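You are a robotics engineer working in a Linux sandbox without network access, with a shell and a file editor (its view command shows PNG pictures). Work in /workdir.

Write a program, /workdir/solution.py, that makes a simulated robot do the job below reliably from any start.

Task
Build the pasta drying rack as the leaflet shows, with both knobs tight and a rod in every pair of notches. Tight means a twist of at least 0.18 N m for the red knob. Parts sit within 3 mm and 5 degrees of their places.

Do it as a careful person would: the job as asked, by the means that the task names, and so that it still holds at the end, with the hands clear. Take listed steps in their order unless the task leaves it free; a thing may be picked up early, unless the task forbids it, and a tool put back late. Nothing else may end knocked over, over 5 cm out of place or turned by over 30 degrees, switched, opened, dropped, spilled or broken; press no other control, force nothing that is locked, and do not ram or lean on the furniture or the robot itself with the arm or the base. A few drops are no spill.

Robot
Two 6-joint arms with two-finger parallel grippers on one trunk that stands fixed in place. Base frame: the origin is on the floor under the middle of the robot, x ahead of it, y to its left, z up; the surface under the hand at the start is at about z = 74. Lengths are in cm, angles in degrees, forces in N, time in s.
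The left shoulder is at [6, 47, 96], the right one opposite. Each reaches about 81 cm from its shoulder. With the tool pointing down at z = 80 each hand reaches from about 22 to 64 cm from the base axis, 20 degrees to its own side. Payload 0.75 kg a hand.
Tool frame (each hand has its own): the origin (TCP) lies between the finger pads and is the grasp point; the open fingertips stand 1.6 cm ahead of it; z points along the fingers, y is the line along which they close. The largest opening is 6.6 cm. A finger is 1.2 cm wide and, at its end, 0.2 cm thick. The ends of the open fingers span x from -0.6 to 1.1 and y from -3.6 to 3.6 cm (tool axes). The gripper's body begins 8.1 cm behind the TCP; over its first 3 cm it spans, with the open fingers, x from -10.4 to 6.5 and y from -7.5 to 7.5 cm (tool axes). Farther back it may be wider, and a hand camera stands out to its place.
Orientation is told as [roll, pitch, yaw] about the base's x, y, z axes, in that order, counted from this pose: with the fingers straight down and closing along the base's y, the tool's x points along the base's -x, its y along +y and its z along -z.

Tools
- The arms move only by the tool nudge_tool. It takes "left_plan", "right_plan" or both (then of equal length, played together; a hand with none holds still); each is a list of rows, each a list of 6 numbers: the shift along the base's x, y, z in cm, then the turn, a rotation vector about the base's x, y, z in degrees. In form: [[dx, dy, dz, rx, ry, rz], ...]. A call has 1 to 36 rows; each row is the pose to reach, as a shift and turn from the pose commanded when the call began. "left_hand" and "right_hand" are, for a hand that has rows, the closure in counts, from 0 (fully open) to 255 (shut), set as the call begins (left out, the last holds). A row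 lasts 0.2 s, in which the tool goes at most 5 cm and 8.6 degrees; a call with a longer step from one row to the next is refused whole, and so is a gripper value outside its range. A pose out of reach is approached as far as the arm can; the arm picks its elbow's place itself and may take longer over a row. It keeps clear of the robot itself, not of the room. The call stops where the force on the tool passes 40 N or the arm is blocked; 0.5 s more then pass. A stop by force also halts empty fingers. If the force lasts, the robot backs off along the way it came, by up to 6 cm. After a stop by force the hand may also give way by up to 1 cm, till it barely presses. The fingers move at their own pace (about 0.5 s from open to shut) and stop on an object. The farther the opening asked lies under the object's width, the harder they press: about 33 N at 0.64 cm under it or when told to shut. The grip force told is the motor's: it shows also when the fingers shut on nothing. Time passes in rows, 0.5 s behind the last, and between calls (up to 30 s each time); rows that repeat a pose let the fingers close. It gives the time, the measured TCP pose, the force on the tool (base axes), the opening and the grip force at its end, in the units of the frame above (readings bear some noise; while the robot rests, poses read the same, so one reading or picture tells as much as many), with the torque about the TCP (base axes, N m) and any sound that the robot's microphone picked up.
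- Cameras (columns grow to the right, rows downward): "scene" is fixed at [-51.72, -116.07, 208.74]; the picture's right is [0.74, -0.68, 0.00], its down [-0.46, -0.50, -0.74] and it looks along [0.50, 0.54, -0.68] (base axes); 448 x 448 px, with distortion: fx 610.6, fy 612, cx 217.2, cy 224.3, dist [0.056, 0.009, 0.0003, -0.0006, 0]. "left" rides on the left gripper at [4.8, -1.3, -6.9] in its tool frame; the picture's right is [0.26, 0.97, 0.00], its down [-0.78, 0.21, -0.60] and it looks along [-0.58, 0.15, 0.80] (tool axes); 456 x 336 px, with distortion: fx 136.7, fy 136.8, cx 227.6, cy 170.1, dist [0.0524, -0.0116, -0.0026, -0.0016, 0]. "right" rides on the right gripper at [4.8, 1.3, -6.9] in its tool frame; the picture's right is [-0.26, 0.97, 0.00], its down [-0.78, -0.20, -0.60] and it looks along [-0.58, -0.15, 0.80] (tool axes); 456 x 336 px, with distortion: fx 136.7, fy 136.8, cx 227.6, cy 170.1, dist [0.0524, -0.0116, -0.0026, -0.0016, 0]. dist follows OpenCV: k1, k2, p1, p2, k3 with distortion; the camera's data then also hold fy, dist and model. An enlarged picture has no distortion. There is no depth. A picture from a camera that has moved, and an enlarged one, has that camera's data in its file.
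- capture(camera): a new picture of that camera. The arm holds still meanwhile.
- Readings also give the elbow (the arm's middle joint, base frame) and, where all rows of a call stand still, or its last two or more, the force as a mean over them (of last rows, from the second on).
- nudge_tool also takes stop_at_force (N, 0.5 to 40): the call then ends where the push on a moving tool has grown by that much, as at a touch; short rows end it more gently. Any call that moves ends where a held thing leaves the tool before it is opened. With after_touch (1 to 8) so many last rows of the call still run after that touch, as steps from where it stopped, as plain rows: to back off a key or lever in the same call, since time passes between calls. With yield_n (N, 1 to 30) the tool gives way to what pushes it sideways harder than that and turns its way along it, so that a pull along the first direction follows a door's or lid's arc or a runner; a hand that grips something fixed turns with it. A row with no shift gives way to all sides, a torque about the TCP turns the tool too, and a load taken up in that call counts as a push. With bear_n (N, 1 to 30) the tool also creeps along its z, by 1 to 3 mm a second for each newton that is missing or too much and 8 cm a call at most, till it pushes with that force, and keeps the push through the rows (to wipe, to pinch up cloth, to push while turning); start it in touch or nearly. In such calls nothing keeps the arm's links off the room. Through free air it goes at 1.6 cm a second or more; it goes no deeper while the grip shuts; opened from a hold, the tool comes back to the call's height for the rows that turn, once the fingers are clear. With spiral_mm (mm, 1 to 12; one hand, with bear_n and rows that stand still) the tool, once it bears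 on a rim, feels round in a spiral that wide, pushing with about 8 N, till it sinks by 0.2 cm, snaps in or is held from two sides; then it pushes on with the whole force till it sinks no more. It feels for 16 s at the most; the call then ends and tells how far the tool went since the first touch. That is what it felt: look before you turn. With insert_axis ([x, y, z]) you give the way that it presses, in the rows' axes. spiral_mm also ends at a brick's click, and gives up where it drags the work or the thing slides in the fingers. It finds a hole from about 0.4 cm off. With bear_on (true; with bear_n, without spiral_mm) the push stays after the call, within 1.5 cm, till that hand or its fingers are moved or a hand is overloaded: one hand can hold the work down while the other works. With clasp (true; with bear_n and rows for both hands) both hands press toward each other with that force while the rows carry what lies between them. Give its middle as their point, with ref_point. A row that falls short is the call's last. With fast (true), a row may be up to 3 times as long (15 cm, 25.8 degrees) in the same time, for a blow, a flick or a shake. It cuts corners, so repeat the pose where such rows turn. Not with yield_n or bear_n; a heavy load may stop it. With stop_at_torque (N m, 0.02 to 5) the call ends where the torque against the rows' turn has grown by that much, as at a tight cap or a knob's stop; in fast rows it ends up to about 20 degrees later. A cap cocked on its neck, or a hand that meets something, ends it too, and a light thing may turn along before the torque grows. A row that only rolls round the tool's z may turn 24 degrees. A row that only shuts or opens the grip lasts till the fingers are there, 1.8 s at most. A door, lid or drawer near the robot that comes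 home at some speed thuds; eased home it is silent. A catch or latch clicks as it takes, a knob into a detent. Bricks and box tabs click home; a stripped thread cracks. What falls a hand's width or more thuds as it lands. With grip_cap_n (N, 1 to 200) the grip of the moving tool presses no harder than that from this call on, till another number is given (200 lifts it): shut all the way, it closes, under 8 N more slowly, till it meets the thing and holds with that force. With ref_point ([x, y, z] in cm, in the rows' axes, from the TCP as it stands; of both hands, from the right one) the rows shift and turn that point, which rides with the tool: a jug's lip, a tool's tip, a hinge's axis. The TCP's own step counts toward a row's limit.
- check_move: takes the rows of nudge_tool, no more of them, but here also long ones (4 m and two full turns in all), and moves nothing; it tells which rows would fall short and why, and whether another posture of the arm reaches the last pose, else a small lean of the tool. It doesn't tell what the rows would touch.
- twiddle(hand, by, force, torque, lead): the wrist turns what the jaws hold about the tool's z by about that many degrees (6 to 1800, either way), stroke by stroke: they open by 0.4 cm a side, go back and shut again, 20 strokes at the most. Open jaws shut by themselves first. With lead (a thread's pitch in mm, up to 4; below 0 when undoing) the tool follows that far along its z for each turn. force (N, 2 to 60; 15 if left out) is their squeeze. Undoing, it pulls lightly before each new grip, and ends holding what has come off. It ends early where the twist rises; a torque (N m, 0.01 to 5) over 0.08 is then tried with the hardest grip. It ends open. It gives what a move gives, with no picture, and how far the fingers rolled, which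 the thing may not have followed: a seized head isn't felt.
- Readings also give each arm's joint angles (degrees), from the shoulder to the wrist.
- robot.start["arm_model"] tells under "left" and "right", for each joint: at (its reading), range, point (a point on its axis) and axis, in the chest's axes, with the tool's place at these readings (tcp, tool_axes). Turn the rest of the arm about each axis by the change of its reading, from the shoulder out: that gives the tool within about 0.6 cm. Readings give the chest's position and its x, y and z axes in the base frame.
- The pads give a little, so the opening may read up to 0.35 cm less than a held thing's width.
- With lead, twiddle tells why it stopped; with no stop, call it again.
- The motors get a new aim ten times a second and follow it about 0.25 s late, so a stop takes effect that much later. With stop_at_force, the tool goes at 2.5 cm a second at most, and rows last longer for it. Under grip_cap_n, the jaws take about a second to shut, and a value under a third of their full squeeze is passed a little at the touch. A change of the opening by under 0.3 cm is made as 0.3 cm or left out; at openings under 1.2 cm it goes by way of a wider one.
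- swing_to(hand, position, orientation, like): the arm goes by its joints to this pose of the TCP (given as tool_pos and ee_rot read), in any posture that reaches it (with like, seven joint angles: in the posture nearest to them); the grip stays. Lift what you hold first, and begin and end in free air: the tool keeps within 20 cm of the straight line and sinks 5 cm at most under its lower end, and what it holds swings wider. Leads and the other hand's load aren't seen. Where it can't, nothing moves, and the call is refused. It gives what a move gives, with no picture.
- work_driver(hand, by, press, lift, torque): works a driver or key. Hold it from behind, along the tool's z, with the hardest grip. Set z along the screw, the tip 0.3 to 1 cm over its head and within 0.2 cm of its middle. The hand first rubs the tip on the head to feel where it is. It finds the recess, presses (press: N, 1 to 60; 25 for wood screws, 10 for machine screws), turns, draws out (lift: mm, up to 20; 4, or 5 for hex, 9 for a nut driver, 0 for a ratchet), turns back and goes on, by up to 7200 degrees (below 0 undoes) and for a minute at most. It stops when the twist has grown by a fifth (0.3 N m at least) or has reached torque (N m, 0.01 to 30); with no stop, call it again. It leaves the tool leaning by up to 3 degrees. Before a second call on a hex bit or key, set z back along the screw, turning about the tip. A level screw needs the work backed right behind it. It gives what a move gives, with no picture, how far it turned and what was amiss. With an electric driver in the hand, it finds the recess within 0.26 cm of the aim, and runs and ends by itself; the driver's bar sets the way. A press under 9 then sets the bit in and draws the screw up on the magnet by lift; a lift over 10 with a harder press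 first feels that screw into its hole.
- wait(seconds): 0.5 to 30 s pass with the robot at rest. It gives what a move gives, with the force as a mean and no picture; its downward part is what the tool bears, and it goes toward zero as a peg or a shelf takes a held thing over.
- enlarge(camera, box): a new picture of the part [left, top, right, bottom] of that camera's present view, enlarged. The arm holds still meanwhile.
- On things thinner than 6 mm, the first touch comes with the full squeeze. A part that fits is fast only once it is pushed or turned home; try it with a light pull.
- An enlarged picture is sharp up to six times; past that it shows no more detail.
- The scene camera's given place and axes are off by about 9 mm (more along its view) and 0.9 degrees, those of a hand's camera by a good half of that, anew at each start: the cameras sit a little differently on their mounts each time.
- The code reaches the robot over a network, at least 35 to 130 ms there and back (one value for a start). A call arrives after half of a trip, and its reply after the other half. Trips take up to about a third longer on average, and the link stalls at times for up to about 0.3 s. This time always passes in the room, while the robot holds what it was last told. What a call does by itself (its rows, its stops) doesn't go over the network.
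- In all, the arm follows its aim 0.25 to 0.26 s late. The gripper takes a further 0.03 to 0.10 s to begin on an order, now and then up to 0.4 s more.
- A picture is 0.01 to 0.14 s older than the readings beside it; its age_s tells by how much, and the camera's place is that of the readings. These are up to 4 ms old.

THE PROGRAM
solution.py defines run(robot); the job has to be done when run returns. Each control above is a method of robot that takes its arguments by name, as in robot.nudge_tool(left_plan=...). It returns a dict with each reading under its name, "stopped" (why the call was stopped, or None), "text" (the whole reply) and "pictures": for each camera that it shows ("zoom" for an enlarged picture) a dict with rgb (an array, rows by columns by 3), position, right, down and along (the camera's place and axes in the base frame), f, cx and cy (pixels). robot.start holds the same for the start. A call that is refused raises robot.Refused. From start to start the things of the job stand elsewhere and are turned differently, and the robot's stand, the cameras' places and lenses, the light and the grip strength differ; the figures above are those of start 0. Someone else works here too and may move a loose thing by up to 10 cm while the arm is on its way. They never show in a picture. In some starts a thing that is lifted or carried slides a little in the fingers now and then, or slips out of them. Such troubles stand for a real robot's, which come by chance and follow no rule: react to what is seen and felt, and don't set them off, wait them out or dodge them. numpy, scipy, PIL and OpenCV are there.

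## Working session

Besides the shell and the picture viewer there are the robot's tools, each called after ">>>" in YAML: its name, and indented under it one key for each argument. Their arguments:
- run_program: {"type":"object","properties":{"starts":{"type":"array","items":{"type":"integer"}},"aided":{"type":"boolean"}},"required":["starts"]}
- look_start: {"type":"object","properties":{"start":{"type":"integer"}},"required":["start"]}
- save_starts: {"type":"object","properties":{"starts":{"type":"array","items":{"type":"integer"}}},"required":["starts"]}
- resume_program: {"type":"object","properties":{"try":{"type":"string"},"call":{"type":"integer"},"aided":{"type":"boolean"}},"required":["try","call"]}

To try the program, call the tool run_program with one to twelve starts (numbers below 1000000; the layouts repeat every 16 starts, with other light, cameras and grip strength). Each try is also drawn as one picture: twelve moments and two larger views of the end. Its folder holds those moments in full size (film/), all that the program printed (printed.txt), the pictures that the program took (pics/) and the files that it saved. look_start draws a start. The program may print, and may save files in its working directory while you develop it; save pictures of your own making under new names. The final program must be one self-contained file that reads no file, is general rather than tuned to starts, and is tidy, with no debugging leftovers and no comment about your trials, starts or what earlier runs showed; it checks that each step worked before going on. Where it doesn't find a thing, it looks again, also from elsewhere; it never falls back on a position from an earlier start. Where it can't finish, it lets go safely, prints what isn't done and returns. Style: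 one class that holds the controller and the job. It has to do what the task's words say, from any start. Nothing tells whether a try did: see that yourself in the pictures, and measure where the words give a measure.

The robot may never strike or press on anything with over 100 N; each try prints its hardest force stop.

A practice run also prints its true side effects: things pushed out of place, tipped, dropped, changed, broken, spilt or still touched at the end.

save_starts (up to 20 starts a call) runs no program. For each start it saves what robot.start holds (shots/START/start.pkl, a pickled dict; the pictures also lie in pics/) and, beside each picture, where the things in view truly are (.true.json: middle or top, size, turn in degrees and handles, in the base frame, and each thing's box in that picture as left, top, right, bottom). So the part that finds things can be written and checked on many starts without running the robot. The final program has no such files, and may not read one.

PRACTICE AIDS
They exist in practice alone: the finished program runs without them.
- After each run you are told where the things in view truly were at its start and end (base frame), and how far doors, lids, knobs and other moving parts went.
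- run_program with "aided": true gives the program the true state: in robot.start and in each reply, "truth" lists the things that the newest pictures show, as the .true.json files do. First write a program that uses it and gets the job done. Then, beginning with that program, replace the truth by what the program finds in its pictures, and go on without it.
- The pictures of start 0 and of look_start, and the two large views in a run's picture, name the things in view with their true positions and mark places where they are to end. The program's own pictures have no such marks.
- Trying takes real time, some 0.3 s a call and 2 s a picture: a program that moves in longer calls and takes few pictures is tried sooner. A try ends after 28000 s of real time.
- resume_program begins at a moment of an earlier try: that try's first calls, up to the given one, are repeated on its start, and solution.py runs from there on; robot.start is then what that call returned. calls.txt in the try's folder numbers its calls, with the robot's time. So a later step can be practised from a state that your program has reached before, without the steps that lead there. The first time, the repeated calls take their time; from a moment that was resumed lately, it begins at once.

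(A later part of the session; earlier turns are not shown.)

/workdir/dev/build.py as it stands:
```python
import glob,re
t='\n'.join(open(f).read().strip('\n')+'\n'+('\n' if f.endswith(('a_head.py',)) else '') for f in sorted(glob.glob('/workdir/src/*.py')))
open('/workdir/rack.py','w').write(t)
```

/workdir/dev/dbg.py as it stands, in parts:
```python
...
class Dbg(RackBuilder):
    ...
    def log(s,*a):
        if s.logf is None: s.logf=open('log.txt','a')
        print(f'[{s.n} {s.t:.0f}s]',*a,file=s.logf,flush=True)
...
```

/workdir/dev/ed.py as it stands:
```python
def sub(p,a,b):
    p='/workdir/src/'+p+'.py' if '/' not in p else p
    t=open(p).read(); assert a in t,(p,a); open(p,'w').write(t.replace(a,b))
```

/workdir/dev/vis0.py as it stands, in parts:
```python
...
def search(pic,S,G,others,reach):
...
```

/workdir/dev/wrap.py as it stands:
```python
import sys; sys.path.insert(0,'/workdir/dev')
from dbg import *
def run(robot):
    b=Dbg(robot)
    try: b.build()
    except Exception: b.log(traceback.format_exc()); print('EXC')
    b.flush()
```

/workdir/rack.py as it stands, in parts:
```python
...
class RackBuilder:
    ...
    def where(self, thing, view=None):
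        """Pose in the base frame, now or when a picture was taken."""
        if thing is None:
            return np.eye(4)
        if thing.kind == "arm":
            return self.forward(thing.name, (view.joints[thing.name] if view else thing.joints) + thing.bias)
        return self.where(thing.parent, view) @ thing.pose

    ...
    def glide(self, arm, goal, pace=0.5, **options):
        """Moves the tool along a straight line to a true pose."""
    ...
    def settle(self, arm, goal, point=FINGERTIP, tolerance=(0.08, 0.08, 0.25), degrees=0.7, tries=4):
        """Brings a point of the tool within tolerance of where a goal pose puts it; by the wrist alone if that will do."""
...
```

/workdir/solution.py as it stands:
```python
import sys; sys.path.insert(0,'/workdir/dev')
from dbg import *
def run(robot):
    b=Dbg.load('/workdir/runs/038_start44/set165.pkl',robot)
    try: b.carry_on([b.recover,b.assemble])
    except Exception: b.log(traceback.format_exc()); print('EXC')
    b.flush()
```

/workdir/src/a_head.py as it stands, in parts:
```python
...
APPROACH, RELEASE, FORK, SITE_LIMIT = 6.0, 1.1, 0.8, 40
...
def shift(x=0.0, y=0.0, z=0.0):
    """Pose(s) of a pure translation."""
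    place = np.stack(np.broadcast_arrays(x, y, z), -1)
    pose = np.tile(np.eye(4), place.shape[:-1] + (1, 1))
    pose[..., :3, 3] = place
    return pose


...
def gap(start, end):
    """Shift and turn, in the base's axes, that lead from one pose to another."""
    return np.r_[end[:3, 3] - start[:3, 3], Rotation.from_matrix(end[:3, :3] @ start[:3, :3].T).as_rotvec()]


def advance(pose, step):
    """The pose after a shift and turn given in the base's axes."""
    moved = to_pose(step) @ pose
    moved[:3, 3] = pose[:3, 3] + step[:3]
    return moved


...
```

View /tmp/m.png

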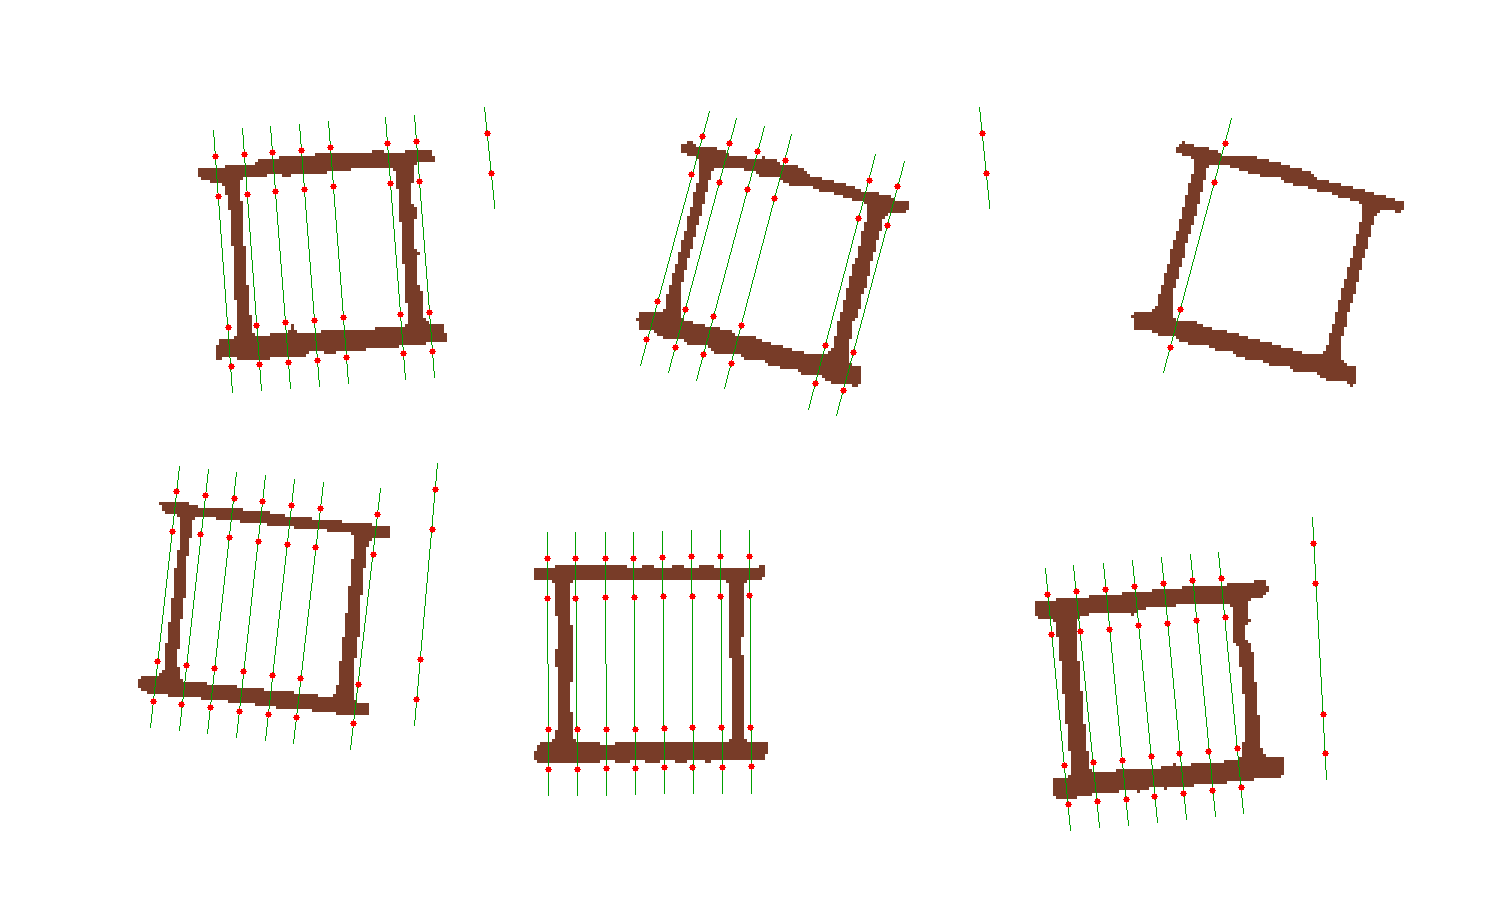

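```bash
cd /workdir/dev; cat > /tmp/e.py <<'E'
from ed import sub
sub('i_grasp','(-11.7,)','(-12.2,)')
sub('i_grasp','(-11.7, -3.5, 0)','(-12.2, -3.5, 0)')
sub('i_grasp','''        self.glide(arm, goal, 0.4)
        if gap(goal, self.where(arm))[2] < 0.55:
''','''        if self.glide(arm, goal, 0.4, stop_at_force=TOUCH) and gap(goal, self.where(arm))[2] < 0.55:
''')
sub('i_grasp','''        self.settle(arm, start, tolerance=(0.2, 0.2, 0.2), degrees=2, tries=3)
        self.glide(arm, end, 0.25, free=False)
        self.glide(arm, advance(end, gap(end, start) / np.linalg.norm(gap(end, start))) @ shift(z=-APPROACH))
''','''        self.settle(arm, start @ shift(z=-3), tolerance=(0.2, 0.2, 0.4), degrees=2, tries=3)
        if self.glide(arm, start, 0.4, stop_at_force=TOUCH):
            self.glide(arm, end, 0.25, free=False, stop_at_force=TOUCH)
        back = gap(end, start)
        self.glide(arm, advance(self.where(arm), back / np.linalg.norm(back)) @ shift(z=-APPROACH))
''')
sub('a_head','APPROACH, RELEASE, FORK, SITE_LIMIT = 6.0, 1.1, 0.8, 40','''APPROACH, RELEASE, FORK, SITE_LIMIT = 6.0, 1.1, 0.8, 40
TOUCH = 25  # N; beyond what the joints' friction makes of the force reading''')
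E
PYTHONPATH=.:$PYTHONPATH python3 /tmp/e.py; python3 build.py; python3 mock.py 027_start17 036_start38 038_start42; cp wrap.py ../solution.py; cd ..; python3 - <<'E'
import re,glob,numpy as np
# growth of the force reading along z over the last descent before gripping
out=[]
for f in glob.glob('/workdir/runs/03[689]*/log.txt'):
    L=[l for l in open(f) if 'drive' in l or 'gripped' in l or ' v ' in l]
    for i,l in enumerate(L):
        if ' gripped' in l:
            j=i-1
            while ' v ' not in L[j]: j-=1
            k=j
            while 'drive' not in L[k]: k-=1
            if j+1<i:
                F=lambda s:np.array(eval(re.search(r'F (\[.*?\])',s).group(1)))
                out.append(np.linalg.norm(F(L[j+1])-F(L[k])))
print(len(out),np.percentile(out,[50,90,97,99,100]))
E
```

```text
027_start17 ok cpu 16s sim 506s calls 499 pics 163 grasps 28 lays 4 slides 1
036_start38 ok cpu 16s sim 493s calls 502 pics 165 grasps 28 lays 4 slides 1
038_start42 ok cpu 19s sim 453s calls 455 pics 149 grasps 25 lays 2 slides 1
340 [ 1.68521951  6.84994547 10.6310253  12.90950124 33.66318464]
```

>>> run_program:
  starts: [47,48,49,50,51,52,53,54,55,56,57,58]

```text
start 47: the program ran to its end; ended at 1023 s after 738 calls; force stops 0; side effects: none; picture: runs/040_start47/film.png
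truly, at the start (base frame, cm): rack base middle [47.7, -10.3, 75.5], turned -49.0 degrees; flour tray middle [46.6, -49.5, 74.9], turned -147.0 degrees; square upright middle [38.4, -29.8, 75.3], turned -86.0 degrees; notched bearer middle [25.7, -4.0, 74.9], turned -87.0 degrees; square upright middle [39.1, -35.9, 75.3], turned -87.0 degrees; notched bearer middle [30.8, -11.0, 74.9], turned -90.0 degrees; drying rod middle [45.2, 46.9, 74.7], turned 148.0 degrees; drying rod middle [41.2, 29.3, 75.6], turned 8.0 degrees; drying rod middle [41.7, 26.2, 75.6], turned 8.0 degrees; drying rod middle [42.1, 23.0, 75.6], turned 8.0 degrees; drying rod middle [42.6, 19.8, 75.6], turned 8.0 degrees; drying rod middle [43.1, 16.7, 75.6], turned 8.0 degrees; drying rod middle [43.5, 13.5, 75.6], turned 8.0 degrees; drying rod middle [44.0, 10.3, 75.6], turned 8.0 degrees; red knob middle [28.0, -43.9, 75.1], turned 127.0 degrees; red knob middle [29.4, -51.7, 75.1], turned 135.0 degrees
truly, at the end (base frame, cm): rack base middle [43.9, -15.0, 75.5], turned -48.0 degrees; flour tray middle [43.9, -15.0, 77.5], turned 132.0 degrees; square upright middle [51.7, -23.5, 85.4], turned -47.0 degrees; notched bearer middle [51.7, -23.5, 94.5], turned 42.0 degrees; square upright middle [36.2, -6.4, 85.4], turned -47.0 degrees; notched bearer middle [36.2, -6.4, 94.5], turned -139.0 degrees; drying rod middle [41.6, -17.1, 95.0], turned 132.0 degrees; drying rod middle [48.4, -11.0, 95.0], turned 132.0 degrees; drying rod middle [37.4, -20.9, 95.0], turned -48.0 degrees; drying rod middle [50.5, -9.1, 95.0], turned 132.0 degrees; drying rod middle [35.4, -22.7, 95.0], turned 132.0 degrees; drying rod middle [52.6, -7.2, 95.0], turned 132.0 degrees; drying rod middle [39.4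, -18.9, 95.0], turned 132.0 degrees; drying rod middle [46.3, -12.8, 95.0], turned 132.0 degrees; red knob middle [36.2, -6.4, 96.5], turned -161.0 degrees; red knob middle [51.7, -23.5, 96.5], turned -96.0 degrees
89 tray 1 is not where it was
251 knob 1 has slid in the fingers
The rack is built.

start 48: the program ran to its end; ended at 899 s after 643 calls; force stops 0; side effects: none; picture: runs/040_start48/film.png
truly, at the start (base frame, cm): rack base middle [47.5, -8.9, 75.5], turned -83.0 degrees; flour tray middle [40.9, -53.6, 74.9], turned -103.0 degrees; square upright middle [34.9, -30.6, 75.3], turned -80.0 degrees; notched bearer middle [23.1, -11.3, 74.9], turned -89.0 degrees; square upright middle [42.8, -36.5, 75.3], turned -90.0 degrees; notched bearer middle [31.5, -9.8, 74.9], turned 84.0 degrees; drying rod middle [45.7, 39.5, 74.7], turned -170.0 degrees; drying rod middle [44.0, 28.8, 75.6], turned -2.0 degrees; drying rod middle [43.9, 25.6, 75.6], turned -2.0 degrees; drying rod middle [43.8, 22.4, 75.6], turned -2.0 degrees; drying rod middle [43.7, 19.2, 75.6], turned -2.0 degrees; drying rod middle [43.6, 16.0, 75.6], turned -2.0 degrees; drying rod middle [43.6, 12.8, 75.6], turned -2.0 degrees; drying rod middle [43.5, 9.6, 75.6], turned -2.0 degrees; red knob middle [28.8, -51.2, 75.1], turned 162.0 degrees; red knob middle [27.1, -46.1, 75.1], turned -177.0 degrees
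truly, at the end (base frame, cm): rack base middle [43.5, -22.6, 75.5], turned -80.0 degrees; flour tray middle [43.5, -22.6, 77.5], turned -79.0 degrees; square upright middle [41.6, -11.3, 85.4], turned -79.0 degrees; notched bearer middle [41.6, -11.3, 94.5], turned 9.0 degrees; square upright middle [45.5, -34.0, 85.4], turned -79.0 degrees; notched bearer middle [45.5, -34.0, 94.5], turned 9.0 degrees; drying rod middle [40.3, -23.2, 95.0], turned 100.0 degrees; drying rod middle [46.7, -22.1, 95.0], turned -80.0 degrees; drying rod middle [55.0, -20.7, 95.0], turned -80.0 degrees; drying rod middle [32.1, -24.6, 95.0], turned -80.0 degrees; drying rod middle [52.2, -21.3, 95.0], turned -80.0 degrees; drying rod middle [34.9, -24.1, 95.0], turned -80.0 degrees; drying rod middle [37.6, -23.6, 95.0], turned -80.0 degrees; drying rod middle [49.5, -21.6, 95.0], turned -80.0 degrees; red knob middle [45.5, -34.0, 96.5], turned -162.0 degrees; red knob middle [41.6, -11.3, 96.5], turned -142.0 degrees
The rack is built.

start 49: the program ran to its end; ended at 982 s after 748 calls; force stops 0; side effects: none; picture: runs/040_start49/film.png
truly, at the start (base frame, cm): rack base middle [49.0, -7.3, 75.5], turned -91.0 degrees; flour tray middle [39.0, -52.4, 74.9], turned 84.0 degrees; square upright middle [46.1, -25.9, 75.3], turned -88.0 degrees; notched bearer middle [27.8, -5.4, 74.9], turned -92.0 degrees; square upright middle [45.8, -35.2, 75.3], turned -89.0 degrees; notched bearer middle [36.9, -8.5, 74.9], turned -96.0 degrees; drying rod middle [45.0, 35.8, 75.6], turned -1.0 degrees; drying rod middle [45.0, 32.6, 75.6], turned -1.0 degrees; drying rod middle [42.6, 46.3, 74.7], turned -11.0 degrees; drying rod middle [44.9, 26.2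, 75.6], turned -1.0 degrees; drying rod middle [44.8, 23.0, 75.6], turned -1.0 degrees; drying rod middle [44.8, 19.8, 75.6], turned -1.0 degrees; drying rod middle [44.7, 16.6, 75.6], turned -1.0 degrees; drying rod middle [44.7, 13.4, 75.6], turned -1.0 degrees; red knob middle [30.2, -38.4, 75.1], turned 113.0 degrees; red knob middle [30.9, -28.1, 75.1], turned -34.0 degrees
truly, at the end (base frame, cm): rack base middle [42.2, -20.8, 75.5], turned -89.0 degrees; flour tray middle [42.1, -20.9, 77.7], turned 91.0 degrees; square upright middle [42.3, -32.3, 85.4], turned -88.0 degrees; notched bearer middle [42.3, -32.3, 94.5], turned 0.0 degrees; square upright middle [42.1, -9.3, 85.4], turned -89.0 degrees; notched bearer middle [42.1, -9.3, 94.5], turned 0.0 degrees; drying rod middle [48.2, -20.7, 95.0], turned -89.0 degrees; drying rod middle [39.0, -20.8, 95.0], turned -89.0 degrees; drying rod middle [45.5, -20.7, 95.0], turned -90.0 degrees; drying rod middle [30.7, -20.8, 95.0], turned -90.0 degrees; drying rod middle [53.8, -20.8, 95.0], turned -90.0 degrees; drying rod middle [33.4, -20.7, 95.0], turned -89.0 degrees; drying rod middle [36.2, -21.0, 95.0], turned -89.0 degrees; drying rod middle [51.1, -20.7, 95.0], turned -90.0 degrees; red knob middle [42.1, -9.3, 96.5], turned -165.0 degrees; red knob middle [42.3, -32.3, 96.5], turned -72.0 degrees
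615 rod 7 slipped out of the left hand
The rack is built.

start 50: the program ran to its end; ended at 1022 s after 753 calls; force stops 0; side effects: none; picture: runs/040_start50/film.png
truly, at the start (base frame, cm): rack base middle [58.6, -6.7, 75.5], turned 87.0 degrees; flour tray middle [50.6, -48.8, 74.9], turned 166.0 degrees; square upright middle [53.2, -25.7, 75.3], turned -98.0 degrees; notched bearer middle [29.2, -9.8, 74.9], turned -94.0 degrees; square upright middle [51.8, -35.6, 75.3], turned -99.0 degrees; notched bearer middle [37.7, -11.2, 74.9], turned -85.0 degrees; drying rod middle [54.8, 45.4, 74.7], turned 171.0 degrees; drying rod middle [44.0, 34.5, 75.6], turned 0.0 degrees; drying rod middle [44.0, 31.3, 75.6], turned 0.0 degrees; drying rod middle [44.0, 28.1, 75.6], turned 0.0 degrees; drying rod middle [44.0, 24.9, 75.6], turned 0.0 degrees; drying rod middle [44.0, 21.7, 75.6], turned 0.0 degrees; drying rod middle [39.1, 11.4, 74.7], turned 0.0 degrees; drying rod middle [44.0, 15.3, 75.6], turned 0.0 degrees; red knob middle [46.0, -18.2, 75.1], turned 46.0 degrees; red knob middle [36.8, -34.1, 75.1], turned -7.0 degrees
truly, at the end (base frame, cm): rack base middle [51.5, -47.5, 75.5], turned 76.0 degrees; flour tray middle [51.6, -47.5, 77.7], turned -103.0 degrees; square upright middle [54.4, -36.3, 85.4], turned -103.0 degrees; notched bearer middle [54.4, -36.3, 94.5], turned 165.0 degrees; square upright middle [48.7, -58.6, 85.4], turned -103.0 degrees; notched bearer middle [48.7, -58.6, 94.5], turned -15.0 degrees; drying rod middle [48.4, -46.6, 95.0], turned -104.0 degrees; drying rod middle [45.7, -46.1, 95.0], turned -104.0 degrees; drying rod middle [60.0, -49.8, 95.0], turned -104.0 degrees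; drying rod middle [43.0, -45.3, 95.0], turned 76.0 degrees; drying rod middle [62.8, -50.4, 95.0], turned -104.0 degrees; drying rod middle [40.4, -44.5, 95.0], turned -104.0 degrees; drying rod middle [54.6, -48.4, 95.0], turned -104.0 degrees; drying rod middle [57.3, -49.1, 95.0], turned -104.0 degrees; red knob middle [54.4, -36.3, 96.5], turned -65.0 degrees; red knob middle [48.7, -58.6, 96.5], turned -173.0 degrees
648 rod 2 could not be gripped
The rack is built.

start 51: the program ran to its end; ended at 1194 s after 913 calls; force stops 0; side effects: none; picture: runs/040_start51/film.png
truly, at the start (base frame, cm): rack base middle [57.3, -16.6, 75.5], turned 97.0 degrees; flour tray middle [54.6, -57.6, 74.9], turned 38.0 degrees; square upright middle [56.0, -36.3, 75.3], turned -91.0 degrees; notched bearer middle [33.6, -13.9, 74.9], turned -82.0 degrees; square upright middle [51.1, -41.1, 75.3], turned -92.0 degrees; notched bearer middle [42.8, -18.3, 74.9], turned -88.0 degrees; drying rod middle [49.7, 26.5, 75.6], turned -4.0 degrees; drying rod middle [48.4, 41.4, 74.7], turned -28.0 degrees; drying rod middle [49.3, 20.1, 75.6], turned -4.0 degrees; drying rod middle [49.1, 16.9, 75.6], turned -4.0 degrees; drying rod middle [48.9, 13.7, 75.6], turned -4.0 degrees; drying rod middle [48.6, 10.5, 75.6], turned -4.0 degrees; drying rod middle [48.4, 7.3, 75.6], turned -4.0 degrees; drying rod middle [48.2, 4.1, 75.6], turned -4.0 degrees; red knob middle [35.5, -44.0, 75.1], turned 161.0 degrees; red knob middle [36.7, -50.5, 75.1], turned 103.0 degrees
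truly, at the end (base frame, cm): rack base middle [42.0, -18.9, 75.5], turned 107.0 degrees; flour tray middle [42.0, -19.0, 77.5], turned -73.0 degrees; square upright middle [38.7, -7.9, 85.4], turned -74.0 degrees; notched bearer middle [38.7, -7.9, 94.5], turned -163.0 degrees; square upright middle [45.4, -29.8, 85.4], turned -71.0 degrees; notched bearer middle [45.4, -29.8, 94.5], turned 17.0 degrees; drying rod middle [47.8, -17.1, 95.0], turned -73.0 degrees; drying rod middle [39.0, -19.9, 95.0], turned -73.0 degrees; drying rod middle [53.2, -15.4, 95.0], turned -73.0 degrees; drying rod middle [30.9, -22.3, 95.0], turned -73.0 degrees; drying rod middle [50.5, -16.2, 95.0], turned -73.0 degrees; drying rod middle [33.7, -21.4, 95.0], turned -73.0 degrees; drying rod middle [36.3, -20.7, 95.0], turned -73.0 degrees; drying rod middle [45.2, -18.0, 95.0], turned -73.0 degrees; red knob middle [38.7, -7.9, 96.5], turned -31.0 degrees; red knob middle [45.4, -29.8, 96.5], turned -148.0 degrees
83 upright 1 slipped out of the right hand
133 upright 1 had to be pushed free
845 rod 1 is not where it was
The rack is built.

start 52: the program ran to its end; ended at 994 s after 707 calls; force stops 0; side effects: none; picture: runs/040_start52/film.png
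truly, at the start (base frame, cm): rack base middle [43.8, -13.4, 75.5], turned -95.0 degrees; flour tray middle [42.1, -61.3, 74.9], turned -22.0 degrees; square upright middle [45.5, -33.8, 75.3], turned -92.0 degrees; notched bearer middle [24.5, -19.1, 74.9], turned 95.0 degrees; square upright middle [44.2, -43.3, 75.3], turned -117.0 degrees; notched bearer middle [30.9, -17.6, 74.9], turned -85.0 degrees; drying rod middle [40.2, 27.6, 75.6], turned -4.0 degrees; drying rod middle [40.0, 24.4, 75.6], turned -4.0 degrees; drying rod middle [43.6, 39.8, 74.7], turned 161.0 degrees; drying rod middle [39.6, 18.0, 75.6], turned -4.0 degrees; drying rod middle [39.4, 14.8, 75.6], turned -4.0 degrees; drying rod middle [39.2, 11.7, 75.6], turned -4.0 degrees; drying rod middle [39.0, 8.5, 75.6], turned -4.0 degrees; drying rod middle [38.7, 5.3, 75.6], turned -4.0 degrees; red knob middle [24.5, -56.2, 75.1], turned 82.0 degrees; red knob middle [23.1, -35.7, 75.1], turned 68.0 degrees
truly, at the end (base frame, cm): rack base middle [44.5, -20.2, 75.5], turned -68.0 degrees; flour tray middle [44.4, -20.1, 77.5], turned 112.0 degrees; square upright middle [40.3, -9.5, 85.4], turned -67.0 degrees; notched bearer middle [48.8, -30.9, 94.5], turned 21.0 degrees; square upright middle [48.8, -30.9, 85.4], turned -67.0 degrees; notched bearer middle [40.3, -9.5, 94.5], turned 21.0 degrees; drying rod middle [41.6, -21.5, 95.0], turned -68.0 degrees; drying rod middle [47.5, -19.0, 95.0], turned -68.0 degrees; drying rod middle [52.7, -17.0, 95.0], turned 112.0 degrees; drying rod middle [33.8, -24.6, 95.0], turned -68.0 degrees; drying rod middle [55.3, -16.0, 95.0], turned -68.0 degrees; drying rod middle [36.4, -23.5, 95.0], turned -68.0 degrees; drying rod middle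 [39.0, -22.4, 95.0], turned -68.0 degrees; drying rod middle [50.1, -18.0, 95.0], turned -68.0 degrees; red knob middle [48.8, -30.9, 96.5], turned 124.0 degrees; rod cradle middle [39.4, 17.1, 75.0], turned -95.0 degrees
The rack is built.

start 53: the program ran to its end; ended at 1017 s after 760 calls; force stops 0; side effects: none; picture: runs/040_start53/film.png
truly, at the start (base frame, cm): rack base middle [47.8, -9.2, 75.5], turned -88.0 degrees; flour tray middle [46.1, -50.0, 74.9], turned -70.0 degrees; square upright middle [46.4, -30.7, 75.3], turned -93.0 degrees; notched bearer middle [24.0, -7.8, 74.9], turned -89.0 degrees; square upright middle [40.9, -35.8, 75.3], turned -90.0 degrees; notched bearer middle [30.7, -8.8, 74.9], turned -89.0 degrees; drying rod middle [37.3, 32.1, 75.6], turned -1.0 degrees; drying rod middle [45.7, 40.2, 74.7], turned -175.0 degrees; drying rod middle [37.1, 25.7, 75.6], turned -1.0 degrees; drying rod middle [37.1, 22.5, 75.6], turned -1.0 degrees; drying rod middle [37.0, 19.3, 75.6], turned -1.0 degrees; drying rod middle [36.9, 16.1, 75.6], turned -1.0 degrees; drying rod middle [36.9, 12.9, 75.6], turned -1.0 degrees; drying rod middle [36.8, 9.7, 75.6], turned -1.0 degrees; red knob middle [25.9, -36.5, 75.1], turned -164.0 degrees; red knob middle [24.2, -43.2, 75.1], turned -142.0 degrees
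truly, at the end (base frame, cm): rack base middle [43.3, -19.3, 75.5], turned -74.0 degrees; flour tray middle [43.3, -19.3, 77.5], turned -74.0 degrees; square upright middle [40.2, -8.2, 85.4], turned -73.0 degrees; notched bearer middle [40.2, -8.2, 94.5], turned -165.0 degrees; square upright middle [46.5, -30.3, 85.4], turned -73.0 degrees; notched bearer middle [46.5, -30.3, 94.5], turned -165.0 degrees; drying rod middle [49.1, -17.8, 95.0], turned 106.0 degrees; drying rod middle [46.4, -18.4, 95.0], turned 106.0 degrees; drying rod middle [54.5, -16.1, 95.0], turned -74.0 degrees; drying rod middle [32.2, -22.5, 95.0], turned -74.0 degrees; drying rod middle [51.8, -16.9, 95.0], turned -74.0 degrees; drying rod middle [34.9, -21.7, 95.0], turned -74.0 degrees; drying rod middle [37.6, -21.0, 95.0], turned 106.0 degrees; drying rod middle [40.3, -20.2, 95.0], turned 106.0 degrees; red knob middle [46.5, -30.3, 96.5], turned -121.0 degrees; red knob middle [40.2, -8.2, 96.5], turned -125.0 degrees
166 bearer 1 is not where it was
348 knob 1 has slid in the fingers
The rack is built.

start 54: the program ran to its end; ended at 817 s after 642 calls; force stops 0; side effects: none; picture: runs/040_start54/film.png
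truly, at the start (base frame, cm): rack base middle [44.4, 4.7, 75.5], turned -77.0 degrees; flour tray middle [54.9, -38.9, 74.9], turned 107.0 degrees; square upright middle [38.0, -15.7, 75.3], turned -81.0 degrees; notched bearer middle [23.3, 7.3, 74.9], turned -97.0 degrees; square upright middle [34.9, -23.8, 75.3], turned -96.0 degrees; notched bearer middle [30.6, 3.6, 74.9], turned -95.0 degrees; drying rod middle [47.2, 49.1, 75.6], turned -14.0 degrees; drying rod middle [46.4, 46.0, 75.6], turned -14.0 degrees; drying rod middle [45.6, 42.9, 75.6], turned -14.0 degrees; drying rod middle [44.9, 39.8, 75.6], turned -14.0 degrees; drying rod middle [44.1, 36.7, 75.6], turned -14.0 degrees; drying rod middle [43.4, 33.6, 75.6], turned -14.0 degrees; drying rod middle [42.6, 30.5, 75.6], turned -14.0 degrees; drying rod middle [41.8, 27.4, 75.6], turned -14.0 degrees; red knob middle [23.4, -10.4, 75.1], turned 8.0 degrees; red knob middle [27.7, -32.5, 75.1], turned 135.0 degrees
truly, at the end (base frame, cm): rack base middle [43.7, -21.6, 75.5], turned -77.0 degrees; flour tray middle [46.3, -49.0, 74.9], turned 104.0 degrees; square upright middle [33.0, -27.8, 75.3], turned -165.0 degrees; notched bearer middle [23.3, 7.3, 74.9], turned -97.0 degrees; square upright middle [38.1, -59.1, 75.3], turned -166.0 degrees; notched bearer middle [30.6, 3.6, 74.9], turned -95.0 degrees; drying rod middle [47.2, 49.1, 75.6], turned -14.0 degrees; drying rod middle [46.4, 46.0, 75.6], turned -14.0 degrees; drying rod middle [45.6, 42.9, 75.6], turned -14.0 degrees; drying rod middle [44.9, 39.8, 75.6], turned -14.0 degrees; drying rod middle [44.1, 36.7, 75.6], turned -14.0 degrees; drying rod middle [43.4, 33.6, 75.6], turned -14.0 degrees; drying rod middle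 [42.6, 30.5, 75.6], turned -14.0 degrees; drying rod middle [41.8, 27.4, 75.6], turned -14.0 degrees; red knob middle [31.2, -59.5, 75.1], turned -22.0 degrees; red knob middle [27.7, -32.5, 75.1], turned 135.0 degrees
121 base 1 is not where it was
146 base 1 is not where it was
207 base 1 is not where it was
247 base 1 is not where it was
Not done: tray, upright, upright, bearer, bearer, knob, knob, rod, rod, rod, rod, rod, rod, rod, rod

start 55: the program ran to its end; ended at 1288 s after 912 calls; force stops 0; side effects: none; picture: runs/040_start55/film.png
truly, at the start (base frame, cm): rack base middle [52.7, -20.5, 75.5], turned -99.0 degrees; flour tray middle [64.0, -67.7, 74.9], turned 13.0 degrees; square upright middle [52.6, -40.2, 75.3], turned -98.0 degrees; notched bearer middle [31.9, -11.8, 74.9], turned -94.0 degrees; square upright middle [45.8, -49.4, 75.3], turned -80.0 degrees; notched bearer middle [39.5, -18.9, 74.9], turned -90.0 degrees; drying rod middle [52.2, 34.7, 74.7], turned -8.0 degrees; drying rod middle [47.9, 19.3, 75.6], turned 8.0 degrees; drying rod middle [48.4, 16.1, 75.6], turned 8.0 degrees; drying rod middle [48.8, 12.9, 75.6], turned 8.0 degrees; drying rod middle [49.2, 9.8, 75.6], turned 8.0 degrees; drying rod middle [49.6, 6.6, 75.6], turned 8.0 degrees; drying rod middle [50.1, 3.4, 75.6], turned 8.0 degrees; drying rod middle [50.5, 0.2, 75.6], turned 8.0 degrees; red knob middle [37.5, -57.5, 75.1], turned 11.0 degrees; red knob middle [35.2, -36.3, 75.1], turned 7.0 degrees
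truly, at the end (base frame, cm): rack base middle [48.3, -27.3, 75.5], turned -84.0 degrees; flour tray middle [48.1, -27.3, 77.8], turned -84.0 degrees; square upright middle [49.5, -38.7, 85.4], turned -83.0 degrees; notched bearer middle [49.5, -38.7, 94.5], turned -175.0 degrees; square upright middle [47.2, -15.8, 85.4], turned -83.0 degrees; notched bearer middle [47.2, -15.8, 94.5], turned -175.0 degrees; drying rod middle [54.3, -26.6, 95.0], turned -84.0 degrees; drying rod middle [42.3, -27.9, 95.0], turned -84.0 degrees; drying rod middle [36.8, -28.6, 95.0], turned -84.0 degrees; drying rod middle [59.9, -26.1, 95.0], turned -84.0 degrees; drying rod middle [39.6, -28.2, 95.0], turned -84.0 degrees; drying rod middle [57.1, -26.3, 95.0], turned -84.0 degrees; drying rod middle [51.5, -26.9, 95.0], turned -84.0 degrees; drying rod middle [45.1, -27.6, 95.0], turned -84.0 degrees; red knob middle [47.2, -15.8, 96.5], turned 77.0 degrees; red knob middle [49.5, -38.7, 96.5], turned 8.0 degrees
729 a part has left its seat
755 tray 1 is out of reach
781 no loose tray is in sight
807 no loose tray is in sight
Not done: tray, rod, rod

start 56: the program ran to its end; ended at 990 s after 715 calls; force stops 0; side effects: none; picture: runs/040_start56/film.png
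truly, at the start (base frame, cm): rack base middle [62.4, -9.7, 75.5], turned 85.0 degrees; flour tray middle [57.1, -53.3, 74.9], turned 93.0 degrees; square upright middle [55.0, -30.3, 75.3], turned -100.0 degrees; notched bearer middle [33.0, -22.5, 74.9], turned -84.0 degrees; square upright middle [54.7, -38.7, 75.3], turned -90.0 degrees; notched bearer middle [43.4, -8.7, 74.9], turned -97.0 degrees; drying rod middle [52.6, 31.6, 75.6], turned 3.0 degrees; drying rod middle [52.8, 28.4, 75.6], turned 3.0 degrees; drying rod middle [55.6, 42.5, 74.7], turned -9.0 degrees; drying rod middle [53.1, 22.0, 75.6], turned 3.0 degrees; drying rod middle [53.2, 18.8, 75.6], turned 3.0 degrees; drying rod middle [53.4, 15.6, 75.6], turned 3.0 degrees; drying rod middle [53.5, 12.4, 75.6], turned 3.0 degrees; drying rod middle [53.7, 9.3, 75.6], turned 3.0 degrees; red knob middle [39.8, -31.2, 75.1], turned -77.0 degrees; red knob middle [50.3, -6.4, 75.1], turned 122.0 degrees
truly, at the end (base frame, cm): rack base middle [50.6, -46.1, 75.5], turned 87.0 degrees; flour tray middle [50.6, -46.1, 77.5], turned 87.0 degrees; square upright middle [50.0, -57.6, 85.4], turned -92.0 degrees; notched bearer middle [50.0, -57.6, 94.5], turned 176.0 degrees; square upright middle [51.2, -34.6, 85.4], turned -91.0 degrees; notched bearer middle [51.2, -34.6, 94.5], turned -4.0 degrees; drying rod middle [41.8, -45.7, 95.0], turned -93.0 degrees; drying rod middle [56.6, -46.4, 95.0], turned -93.0 degrees; drying rod middle [47.4, -45.9, 95.0], turned -93.0 degrees; drying rod middle [62.2, -46.9, 95.0], turned -93.0 degrees; drying rod middle [39.0, -45.4, 95.0], turned -93.0 degrees; drying rod middle [59.4, -46.6, 95.0], turned -93.0 degrees; drying rod middle [44.6,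 -45.7, 95.0], turned -93.0 degrees; drying rod middle [53.8, -46.2, 95.0], turned -93.0 degrees; red knob middle [50.0, -57.6, 96.5], turned -53.0 degrees; red knob middle [51.2, -34.6, 96.5], turned -72.0 degrees
The rack is built.

start 57: the program ran to its end; ended at 414 s after 309 calls; force stops 0; side effects: none; picture: runs/040_start57/film.png
truly, at the start (base frame, cm): rack base middle [41.0, -2.1, 75.5], turned -92.0 degrees; flour tray middle [66.5, -40.6, 74.9], turned -130.0 degrees; square upright middle [43.3, -21.8, 75.3], turned -89.0 degrees; notched bearer middle [24.3, 1.7, 74.9], turned -97.0 degrees; square upright middle [38.2, -28.6, 75.3], turned -84.0 degrees; notched bearer middle [30.8, -1.0, 74.9], turned -90.0 degrees; drying rod middle [37.7, 42.7, 75.6], turned -6.0 degrees; drying rod middle [34.8, 49.3, 74.7], turned 175.0 degrees; drying rod middle [37.0, 36.3, 75.6], turned -6.0 degrees; drying rod middle [36.7, 33.2, 75.6], turned -6.0 degrees; drying rod middle [36.3, 30.0, 75.6], turned -6.0 degrees; drying rod middle [36.0, 26.8, 75.6], turned -6.0 degrees; drying rod middle [35.7, 23.6, 75.6], turned -6.0 degrees; drying rod middle [35.3, 20.4, 75.6], turned -6.0 degrees; red knob middle [24.2, -37.8, 75.1], turned 158.0 degrees; red knob middle [45.2, -48.0, 75.1], turned -121.0 degrees
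truly, at the end (base frame, cm): rack base middle [43.1, -18.8, 75.5], turned -78.0 degrees; flour tray middle [42.6, -18.9, 77.8], turned 102.0 degrees; square upright middle [46.0, -56.1, 75.3], turned -89.0 degrees; notched bearer middle [24.3, 1.7, 74.9], turned -97.0 degrees; square upright middle [43.2, -63.8, 75.3], turned -89.0 degrees; notched bearer middle [47.7, -39.8, 74.9], turned 31.0 degrees; drying rod middle [37.7, 42.7, 75.6], turned -6.0 degrees; drying rod middle [34.8, 49.3, 74.7], turned 175.0 degrees; drying rod middle [37.0, 36.3, 75.6], turned -6.0 degrees; drying rod middle [36.7, 33.2, 75.6], turned -6.0 degrees; drying rod middle [36.3, 30.0, 75.6], turned -6.0 degrees; drying rod middle [36.0, 26.8, 75.6], turned -6.0 degrees; drying rod middle [35.7, 23.6, 75.6], turned -6.0 degrees; drying rod middle [35.3, 20.4, 75.6], turned -6.0 degrees; red knob middle [24.2, -37.8, 75.1], turned 158.0 degrees; red knob middle [45.2, -48.0, 75.1], turned -121.0 degrees
146 tray 1 seems not to sit
176 tray 1 is not where it was
197 no loose tray is in sight
219 no loose tray is in sight
Not done: tray, upright, upright, bearer, bearer, knob, knob, rod, rod, rod, rod, rod, rod, rod, rod

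start 58: the program ran to its end; ended at 886 s after 656 calls; force stops 0; side effects: none; picture: runs/040_start58/film.png
truly, at the start (base frame, cm): rack base middle [47.6, -15.1, 75.5], turned 94.0 degrees; flour tray middle [40.2, -58.0, 74.9], turned -96.0 degrees; square upright middle [53.7, -35.9, 75.3], turned -91.0 degrees; notched bearer middle [27.0, -19.7, 74.9], turned -103.0 degrees; square upright middle [47.7, -42.0, 75.3], turned -91.0 degrees; notched bearer middle [34.7, -12.3, 74.9], turned -89.0 degrees; drying rod middle [42.4, 30.5, 75.6], turned 1.0 degrees; drying rod middle [42.4, 27.3, 75.6], turned 1.0 degrees; drying rod middle [42.5, 24.1, 75.6], turned 1.0 degrees; drying rod middle [42.5, 20.9, 75.6], turned 1.0 degrees; drying rod middle [42.6, 17.7, 75.6], turned 1.0 degrees; drying rod middle [42.6, 14.5, 75.6], turned 1.0 degrees; drying rod middle [42.7, 11.3, 75.6], turned 1.0 degrees; drying rod middle [42.7, 8.1, 75.6], turned 1.0 degrees; red knob middle [36.6, -30.0, 75.1], turned -101.0 degrees; red knob middle [28.6, -48.2, 75.1], turned 102.0 degrees
truly, at the end (base frame, cm): rack base middle [47.6, -28.1, 75.5], turned 97.0 degrees; flour tray middle [47.5, -28.2, 77.5], turned -83.0 degrees; square upright middle [46.2, -16.7, 85.4], turned -81.0 degrees; notched bearer middle [46.2, -16.7, 94.5], turned -173.0 degrees; square upright middle [49.0, -39.6, 85.4], turned -82.0 degrees; notched bearer middle [49.0, -39.6, 94.5], turned -174.0 degrees; drying rod middle [44.5, -28.5, 95.0], turned -83.0 degrees; drying rod middle [50.8, -27.8, 95.0], turned -83.0 degrees; drying rod middle [59.2, -26.8, 95.0], turned -83.0 degrees; drying rod middle [36.1, -29.5, 95.0], turned -83.0 degrees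; drying rod middle [56.4, -27.1, 95.0], turned -83.0 degrees; drying rod middle [38.9, -29.1, 95.0], turned -83.0 degrees; drying rod middle [53.6, -27.5, 95.0], turned -83.0 degrees; drying rod middle [41.7, -28.9, 95.0], turned 97.0 degrees; red knob middle [49.0, -39.6, 96.5], turned 113.0 degrees; red knob middle [46.2, -16.7, 96.5], turned -160.0 degrees
The rack is built.
```

```bash
cd /workdir/runs; for r in 040_start*; do echo == $r; grep -E 'LOWERED tray|FILLED tray|seat tray' $r/log.txt | sed 's/  */ /g' | cut -c1-140 | head -7; done
```

```text
== 040_start47
[132 165s] LOWERED tray True [ 0.06 -0. -0.14 0.22 -0.01 0.05] radial [0.05 0.02]
[135 168s] FILLED tray 1 0.13 [-0.04 -0.06 -0.06 -0.21 -0.15 -0.4 ]
[277 345s] seat tray 1 0.13 own [-0.06 -0.03 -0.04] base [-0.02 -0.07 -0.04 0.03 0.08 -0.42]
[737 1019s] seat tray 1 0.18 own [-0.07 -0.07 -0.12] base [-0. -0.1 -0.12 0.53 0.18 -0.31]
== 040_start48
[106 126s] LOWERED tray True [-0.03 0.06 0.04 0.15 -0.39 0.66] radial [ 0.06 -0.01]
[109 129s] FILLED tray 1 0.21 [-0.02 0.01 -0.09 -0.41 -0.2 0.95]
[642 894s] seat tray 1 0.16 own [-0.01 0.02 -0.07] base [-0.03 -0. -0.07 -0.32 0.08 0.81]
== 040_start49
[109 131s] LOWERED tray False [ 0.06 0.02 0.35 0.18 -0.19 0.12] radial [-0.01 -0.06]
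[120 140s] LOWERED tray True [-0.14 0. 0.01 0.13 -0.47 -0.06] radial [0.06 0.12]
[123 142s] FILLED tray 1 0.29 [-0.2 -0.1 0.12 -0.45 0.42 0.19]
[643 847s] seat tray 1 0.41 own [-0.21 -0.04 0.12] base [-0.04 0.21 0.12 3.08 0.19 0.13]
[747 979s] seat tray 1 0.39 own [-0.22 -0.06 0.09] base [-0.06 0.22 0.09 3.09 0.17 0.13]
== 040_start50
[122 143s] LOWERED tray True [ 0.05 0.08 -0.06 -0.23 -0.11 0.6 ] radial [ 0.07 -0.06]
[125 146s] FILLED tray 1 0.25 [-0.03 0.09 0.16 0.15 0.23 0.93]
[674 908s] seat tray 1 0.42 own [-0.07 0.07 0.13] base [ 0.05 0.09 0.13 3.21 -0.1 1.01]
[752 1019s] seat tray 1 0.44 own [-0.07 0.07 0.1 ] base [ 0.05 0.08 0.1 3.26 -0.4 1.07]
== 040_start51
[125 163s] LOWERED tray True [-0.02 -0.1 -0.06 -0.07 -0.03 0.19] radial [-0.07 0.08]
[128 165s] FILLED tray 1 0.11 [ 0.04 -0. -0.05 0.29 -0. -0.51]
[159 209s] seat tray 1 0.17 own [ 0.02 -0.08 -0.1 ] base [ 0.08 -0. -0.1 -0.66 0.04 -0.05]
[871 1133s] seat tray 1 0.19 own [-0.05 -0.05 -0.13] base [ 0.03 -0.06 -0.13 0.06 -0.27 0.25]
[912 1190s] seat tray 1 0.17 own [-0.04 -0.05 -0.12] base [ 0.04 -0.05 -0.12 0.01 -0.26 0.27]
== 040_start52
[94 124s] LOWERED tray True [-0.12 0.09 -0.21 -0.19 0.1 -0.11] radial [0.15 0.02]
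[97 127s] FILLED tray 1 0.28 [-0.02 0.21 -0. -0.44 0.92 -0.5 ]
[706 991s] seat tray 1 0.26 own [-0.23 0.12 -0.04] base [ 0.2 0.16 -0.04 -0.07 -0.13 -0. ]
== 040_start53
[108 132s] LOWERED tray True [-0.1 -0.03 -0.09 -0.4 -0.07 0.12] radial [0.04 0.1 ]
[111 135s] FILLED tray 1 0.14 [-0.08 0.04 -0.05 0.41 -0.05 -0.4 ]
[192 240s] seat tray 1 0.11 own [-0.06 -0.01 -0.04] base [-0.01 -0.06 -0.04 -0.41 -0.17 -0.05]
[374 503s] seat tray 1 0.13 own [-0.11 -0.01 -0.05] base [-0.02 -0.1 -0.05 -0.25 0.01 -0.02]
[759 1013s] seat tray 1 0.17 own [-0.14 0.02 -0.06] base [-0.05 -0.13 -0.06 0.06 -0.26 0.03]
== 040_start54
[195 245s] LOWERED tray False [ 0.21 0.04 0.49 0.08 -0.71 0.11] radial [-0.09 -0.19]
[204 253s] LOWERED tray False [-0.14 0.04 0.4 0.24 -0.42 0.08] radial [0.12 0.09]
[293 369s] LOWERED tray False [-0.02 -0.06 0.34 0.03 -0.03 -0.27] radial [-0.04 0.05]
[303 378s] LOWERED tray True [-0.2 -0.06 0.24 -0.04 -0.33 0.02] radial [0.06 0.2 ]
[444 565s] LOWERED tray False [-0.02 0.03 0.37 0.19 -0.32 0.34] radial [ 0.04 -0.01]
[453 574s] LOWERED tray False [-0.05 0.1 0.39 0.06 -0.11 0.16] radial [ 0.11 -0.04]
[463 582s] LOWERED tray False [ 0.25 0.13 0.56 0.19 -0.3 0.48] radial [-0.11 -0.26]
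== 040_start55
[90 127s] LOWERED tray False [ 0.01 -0.08 0.3 0.11 -0.56 0.07] radial [-0.07 0.04]
[100 136s] LOWERED tray True [-0.23 -0.09 0.01 -0.2 -0.07 0.45] radial [0.08 0.24]
[103 139s] FILLED tray 1 0.33 [-0.22 -0.05 0.01 -0.04 0.78 0.76]
== 040_start56
[135 162s] LOWERED tray True [-0.03 -0. -0.17 0.17 -0.03 -0.25] radial [-0.01 -0.03]
[138 165s] FILLED tray 1 0.14 [-0.03 0.03 -0.11 -0.21 0.18 -0.33]
[714 986s] seat tray 1 0.11 own [-0.07 0.04 -0.03] base [-0.03 -0.07 -0.03 0.21 0.2 -0.28]
== 040_start57
[112 153s] LOWERED tray False [ 0.08 0.03 0.32 -0.12 -0.14 -0.02] radial [-0.04 -0.07]
[122 162s] LOWERED tray False [-0.15 -0.1 0.39 0.06 -0.35 0.83] radial [0.06 0.17]
[132 170s] LOWERED tray False [ 0.31 0.21 0.52 0.39 -0.64 0.18] radial [-0.15 -0.35]
[143 180s] LOWERED tray True [-0.47 -0.07 0.1 0.01 0.3 0.54] radial [0.33 0.34]
== 040_start58
[93 112s] LOWERED tray True [-0.15 -0.04 -0.13 0.04 -0.1 0.24] radial [0.04 0.15]
[96 115s] FILLED tray 1 0.17 [-0.03 0.04 -0.04 0.55 0.34 -0.73]
[655 882s] seat tray 1 0.21 own [-0.16 -0.03 -0.09] base [ 0.02 -0.16 -0.1 -0.38 0.16 0. ]
```

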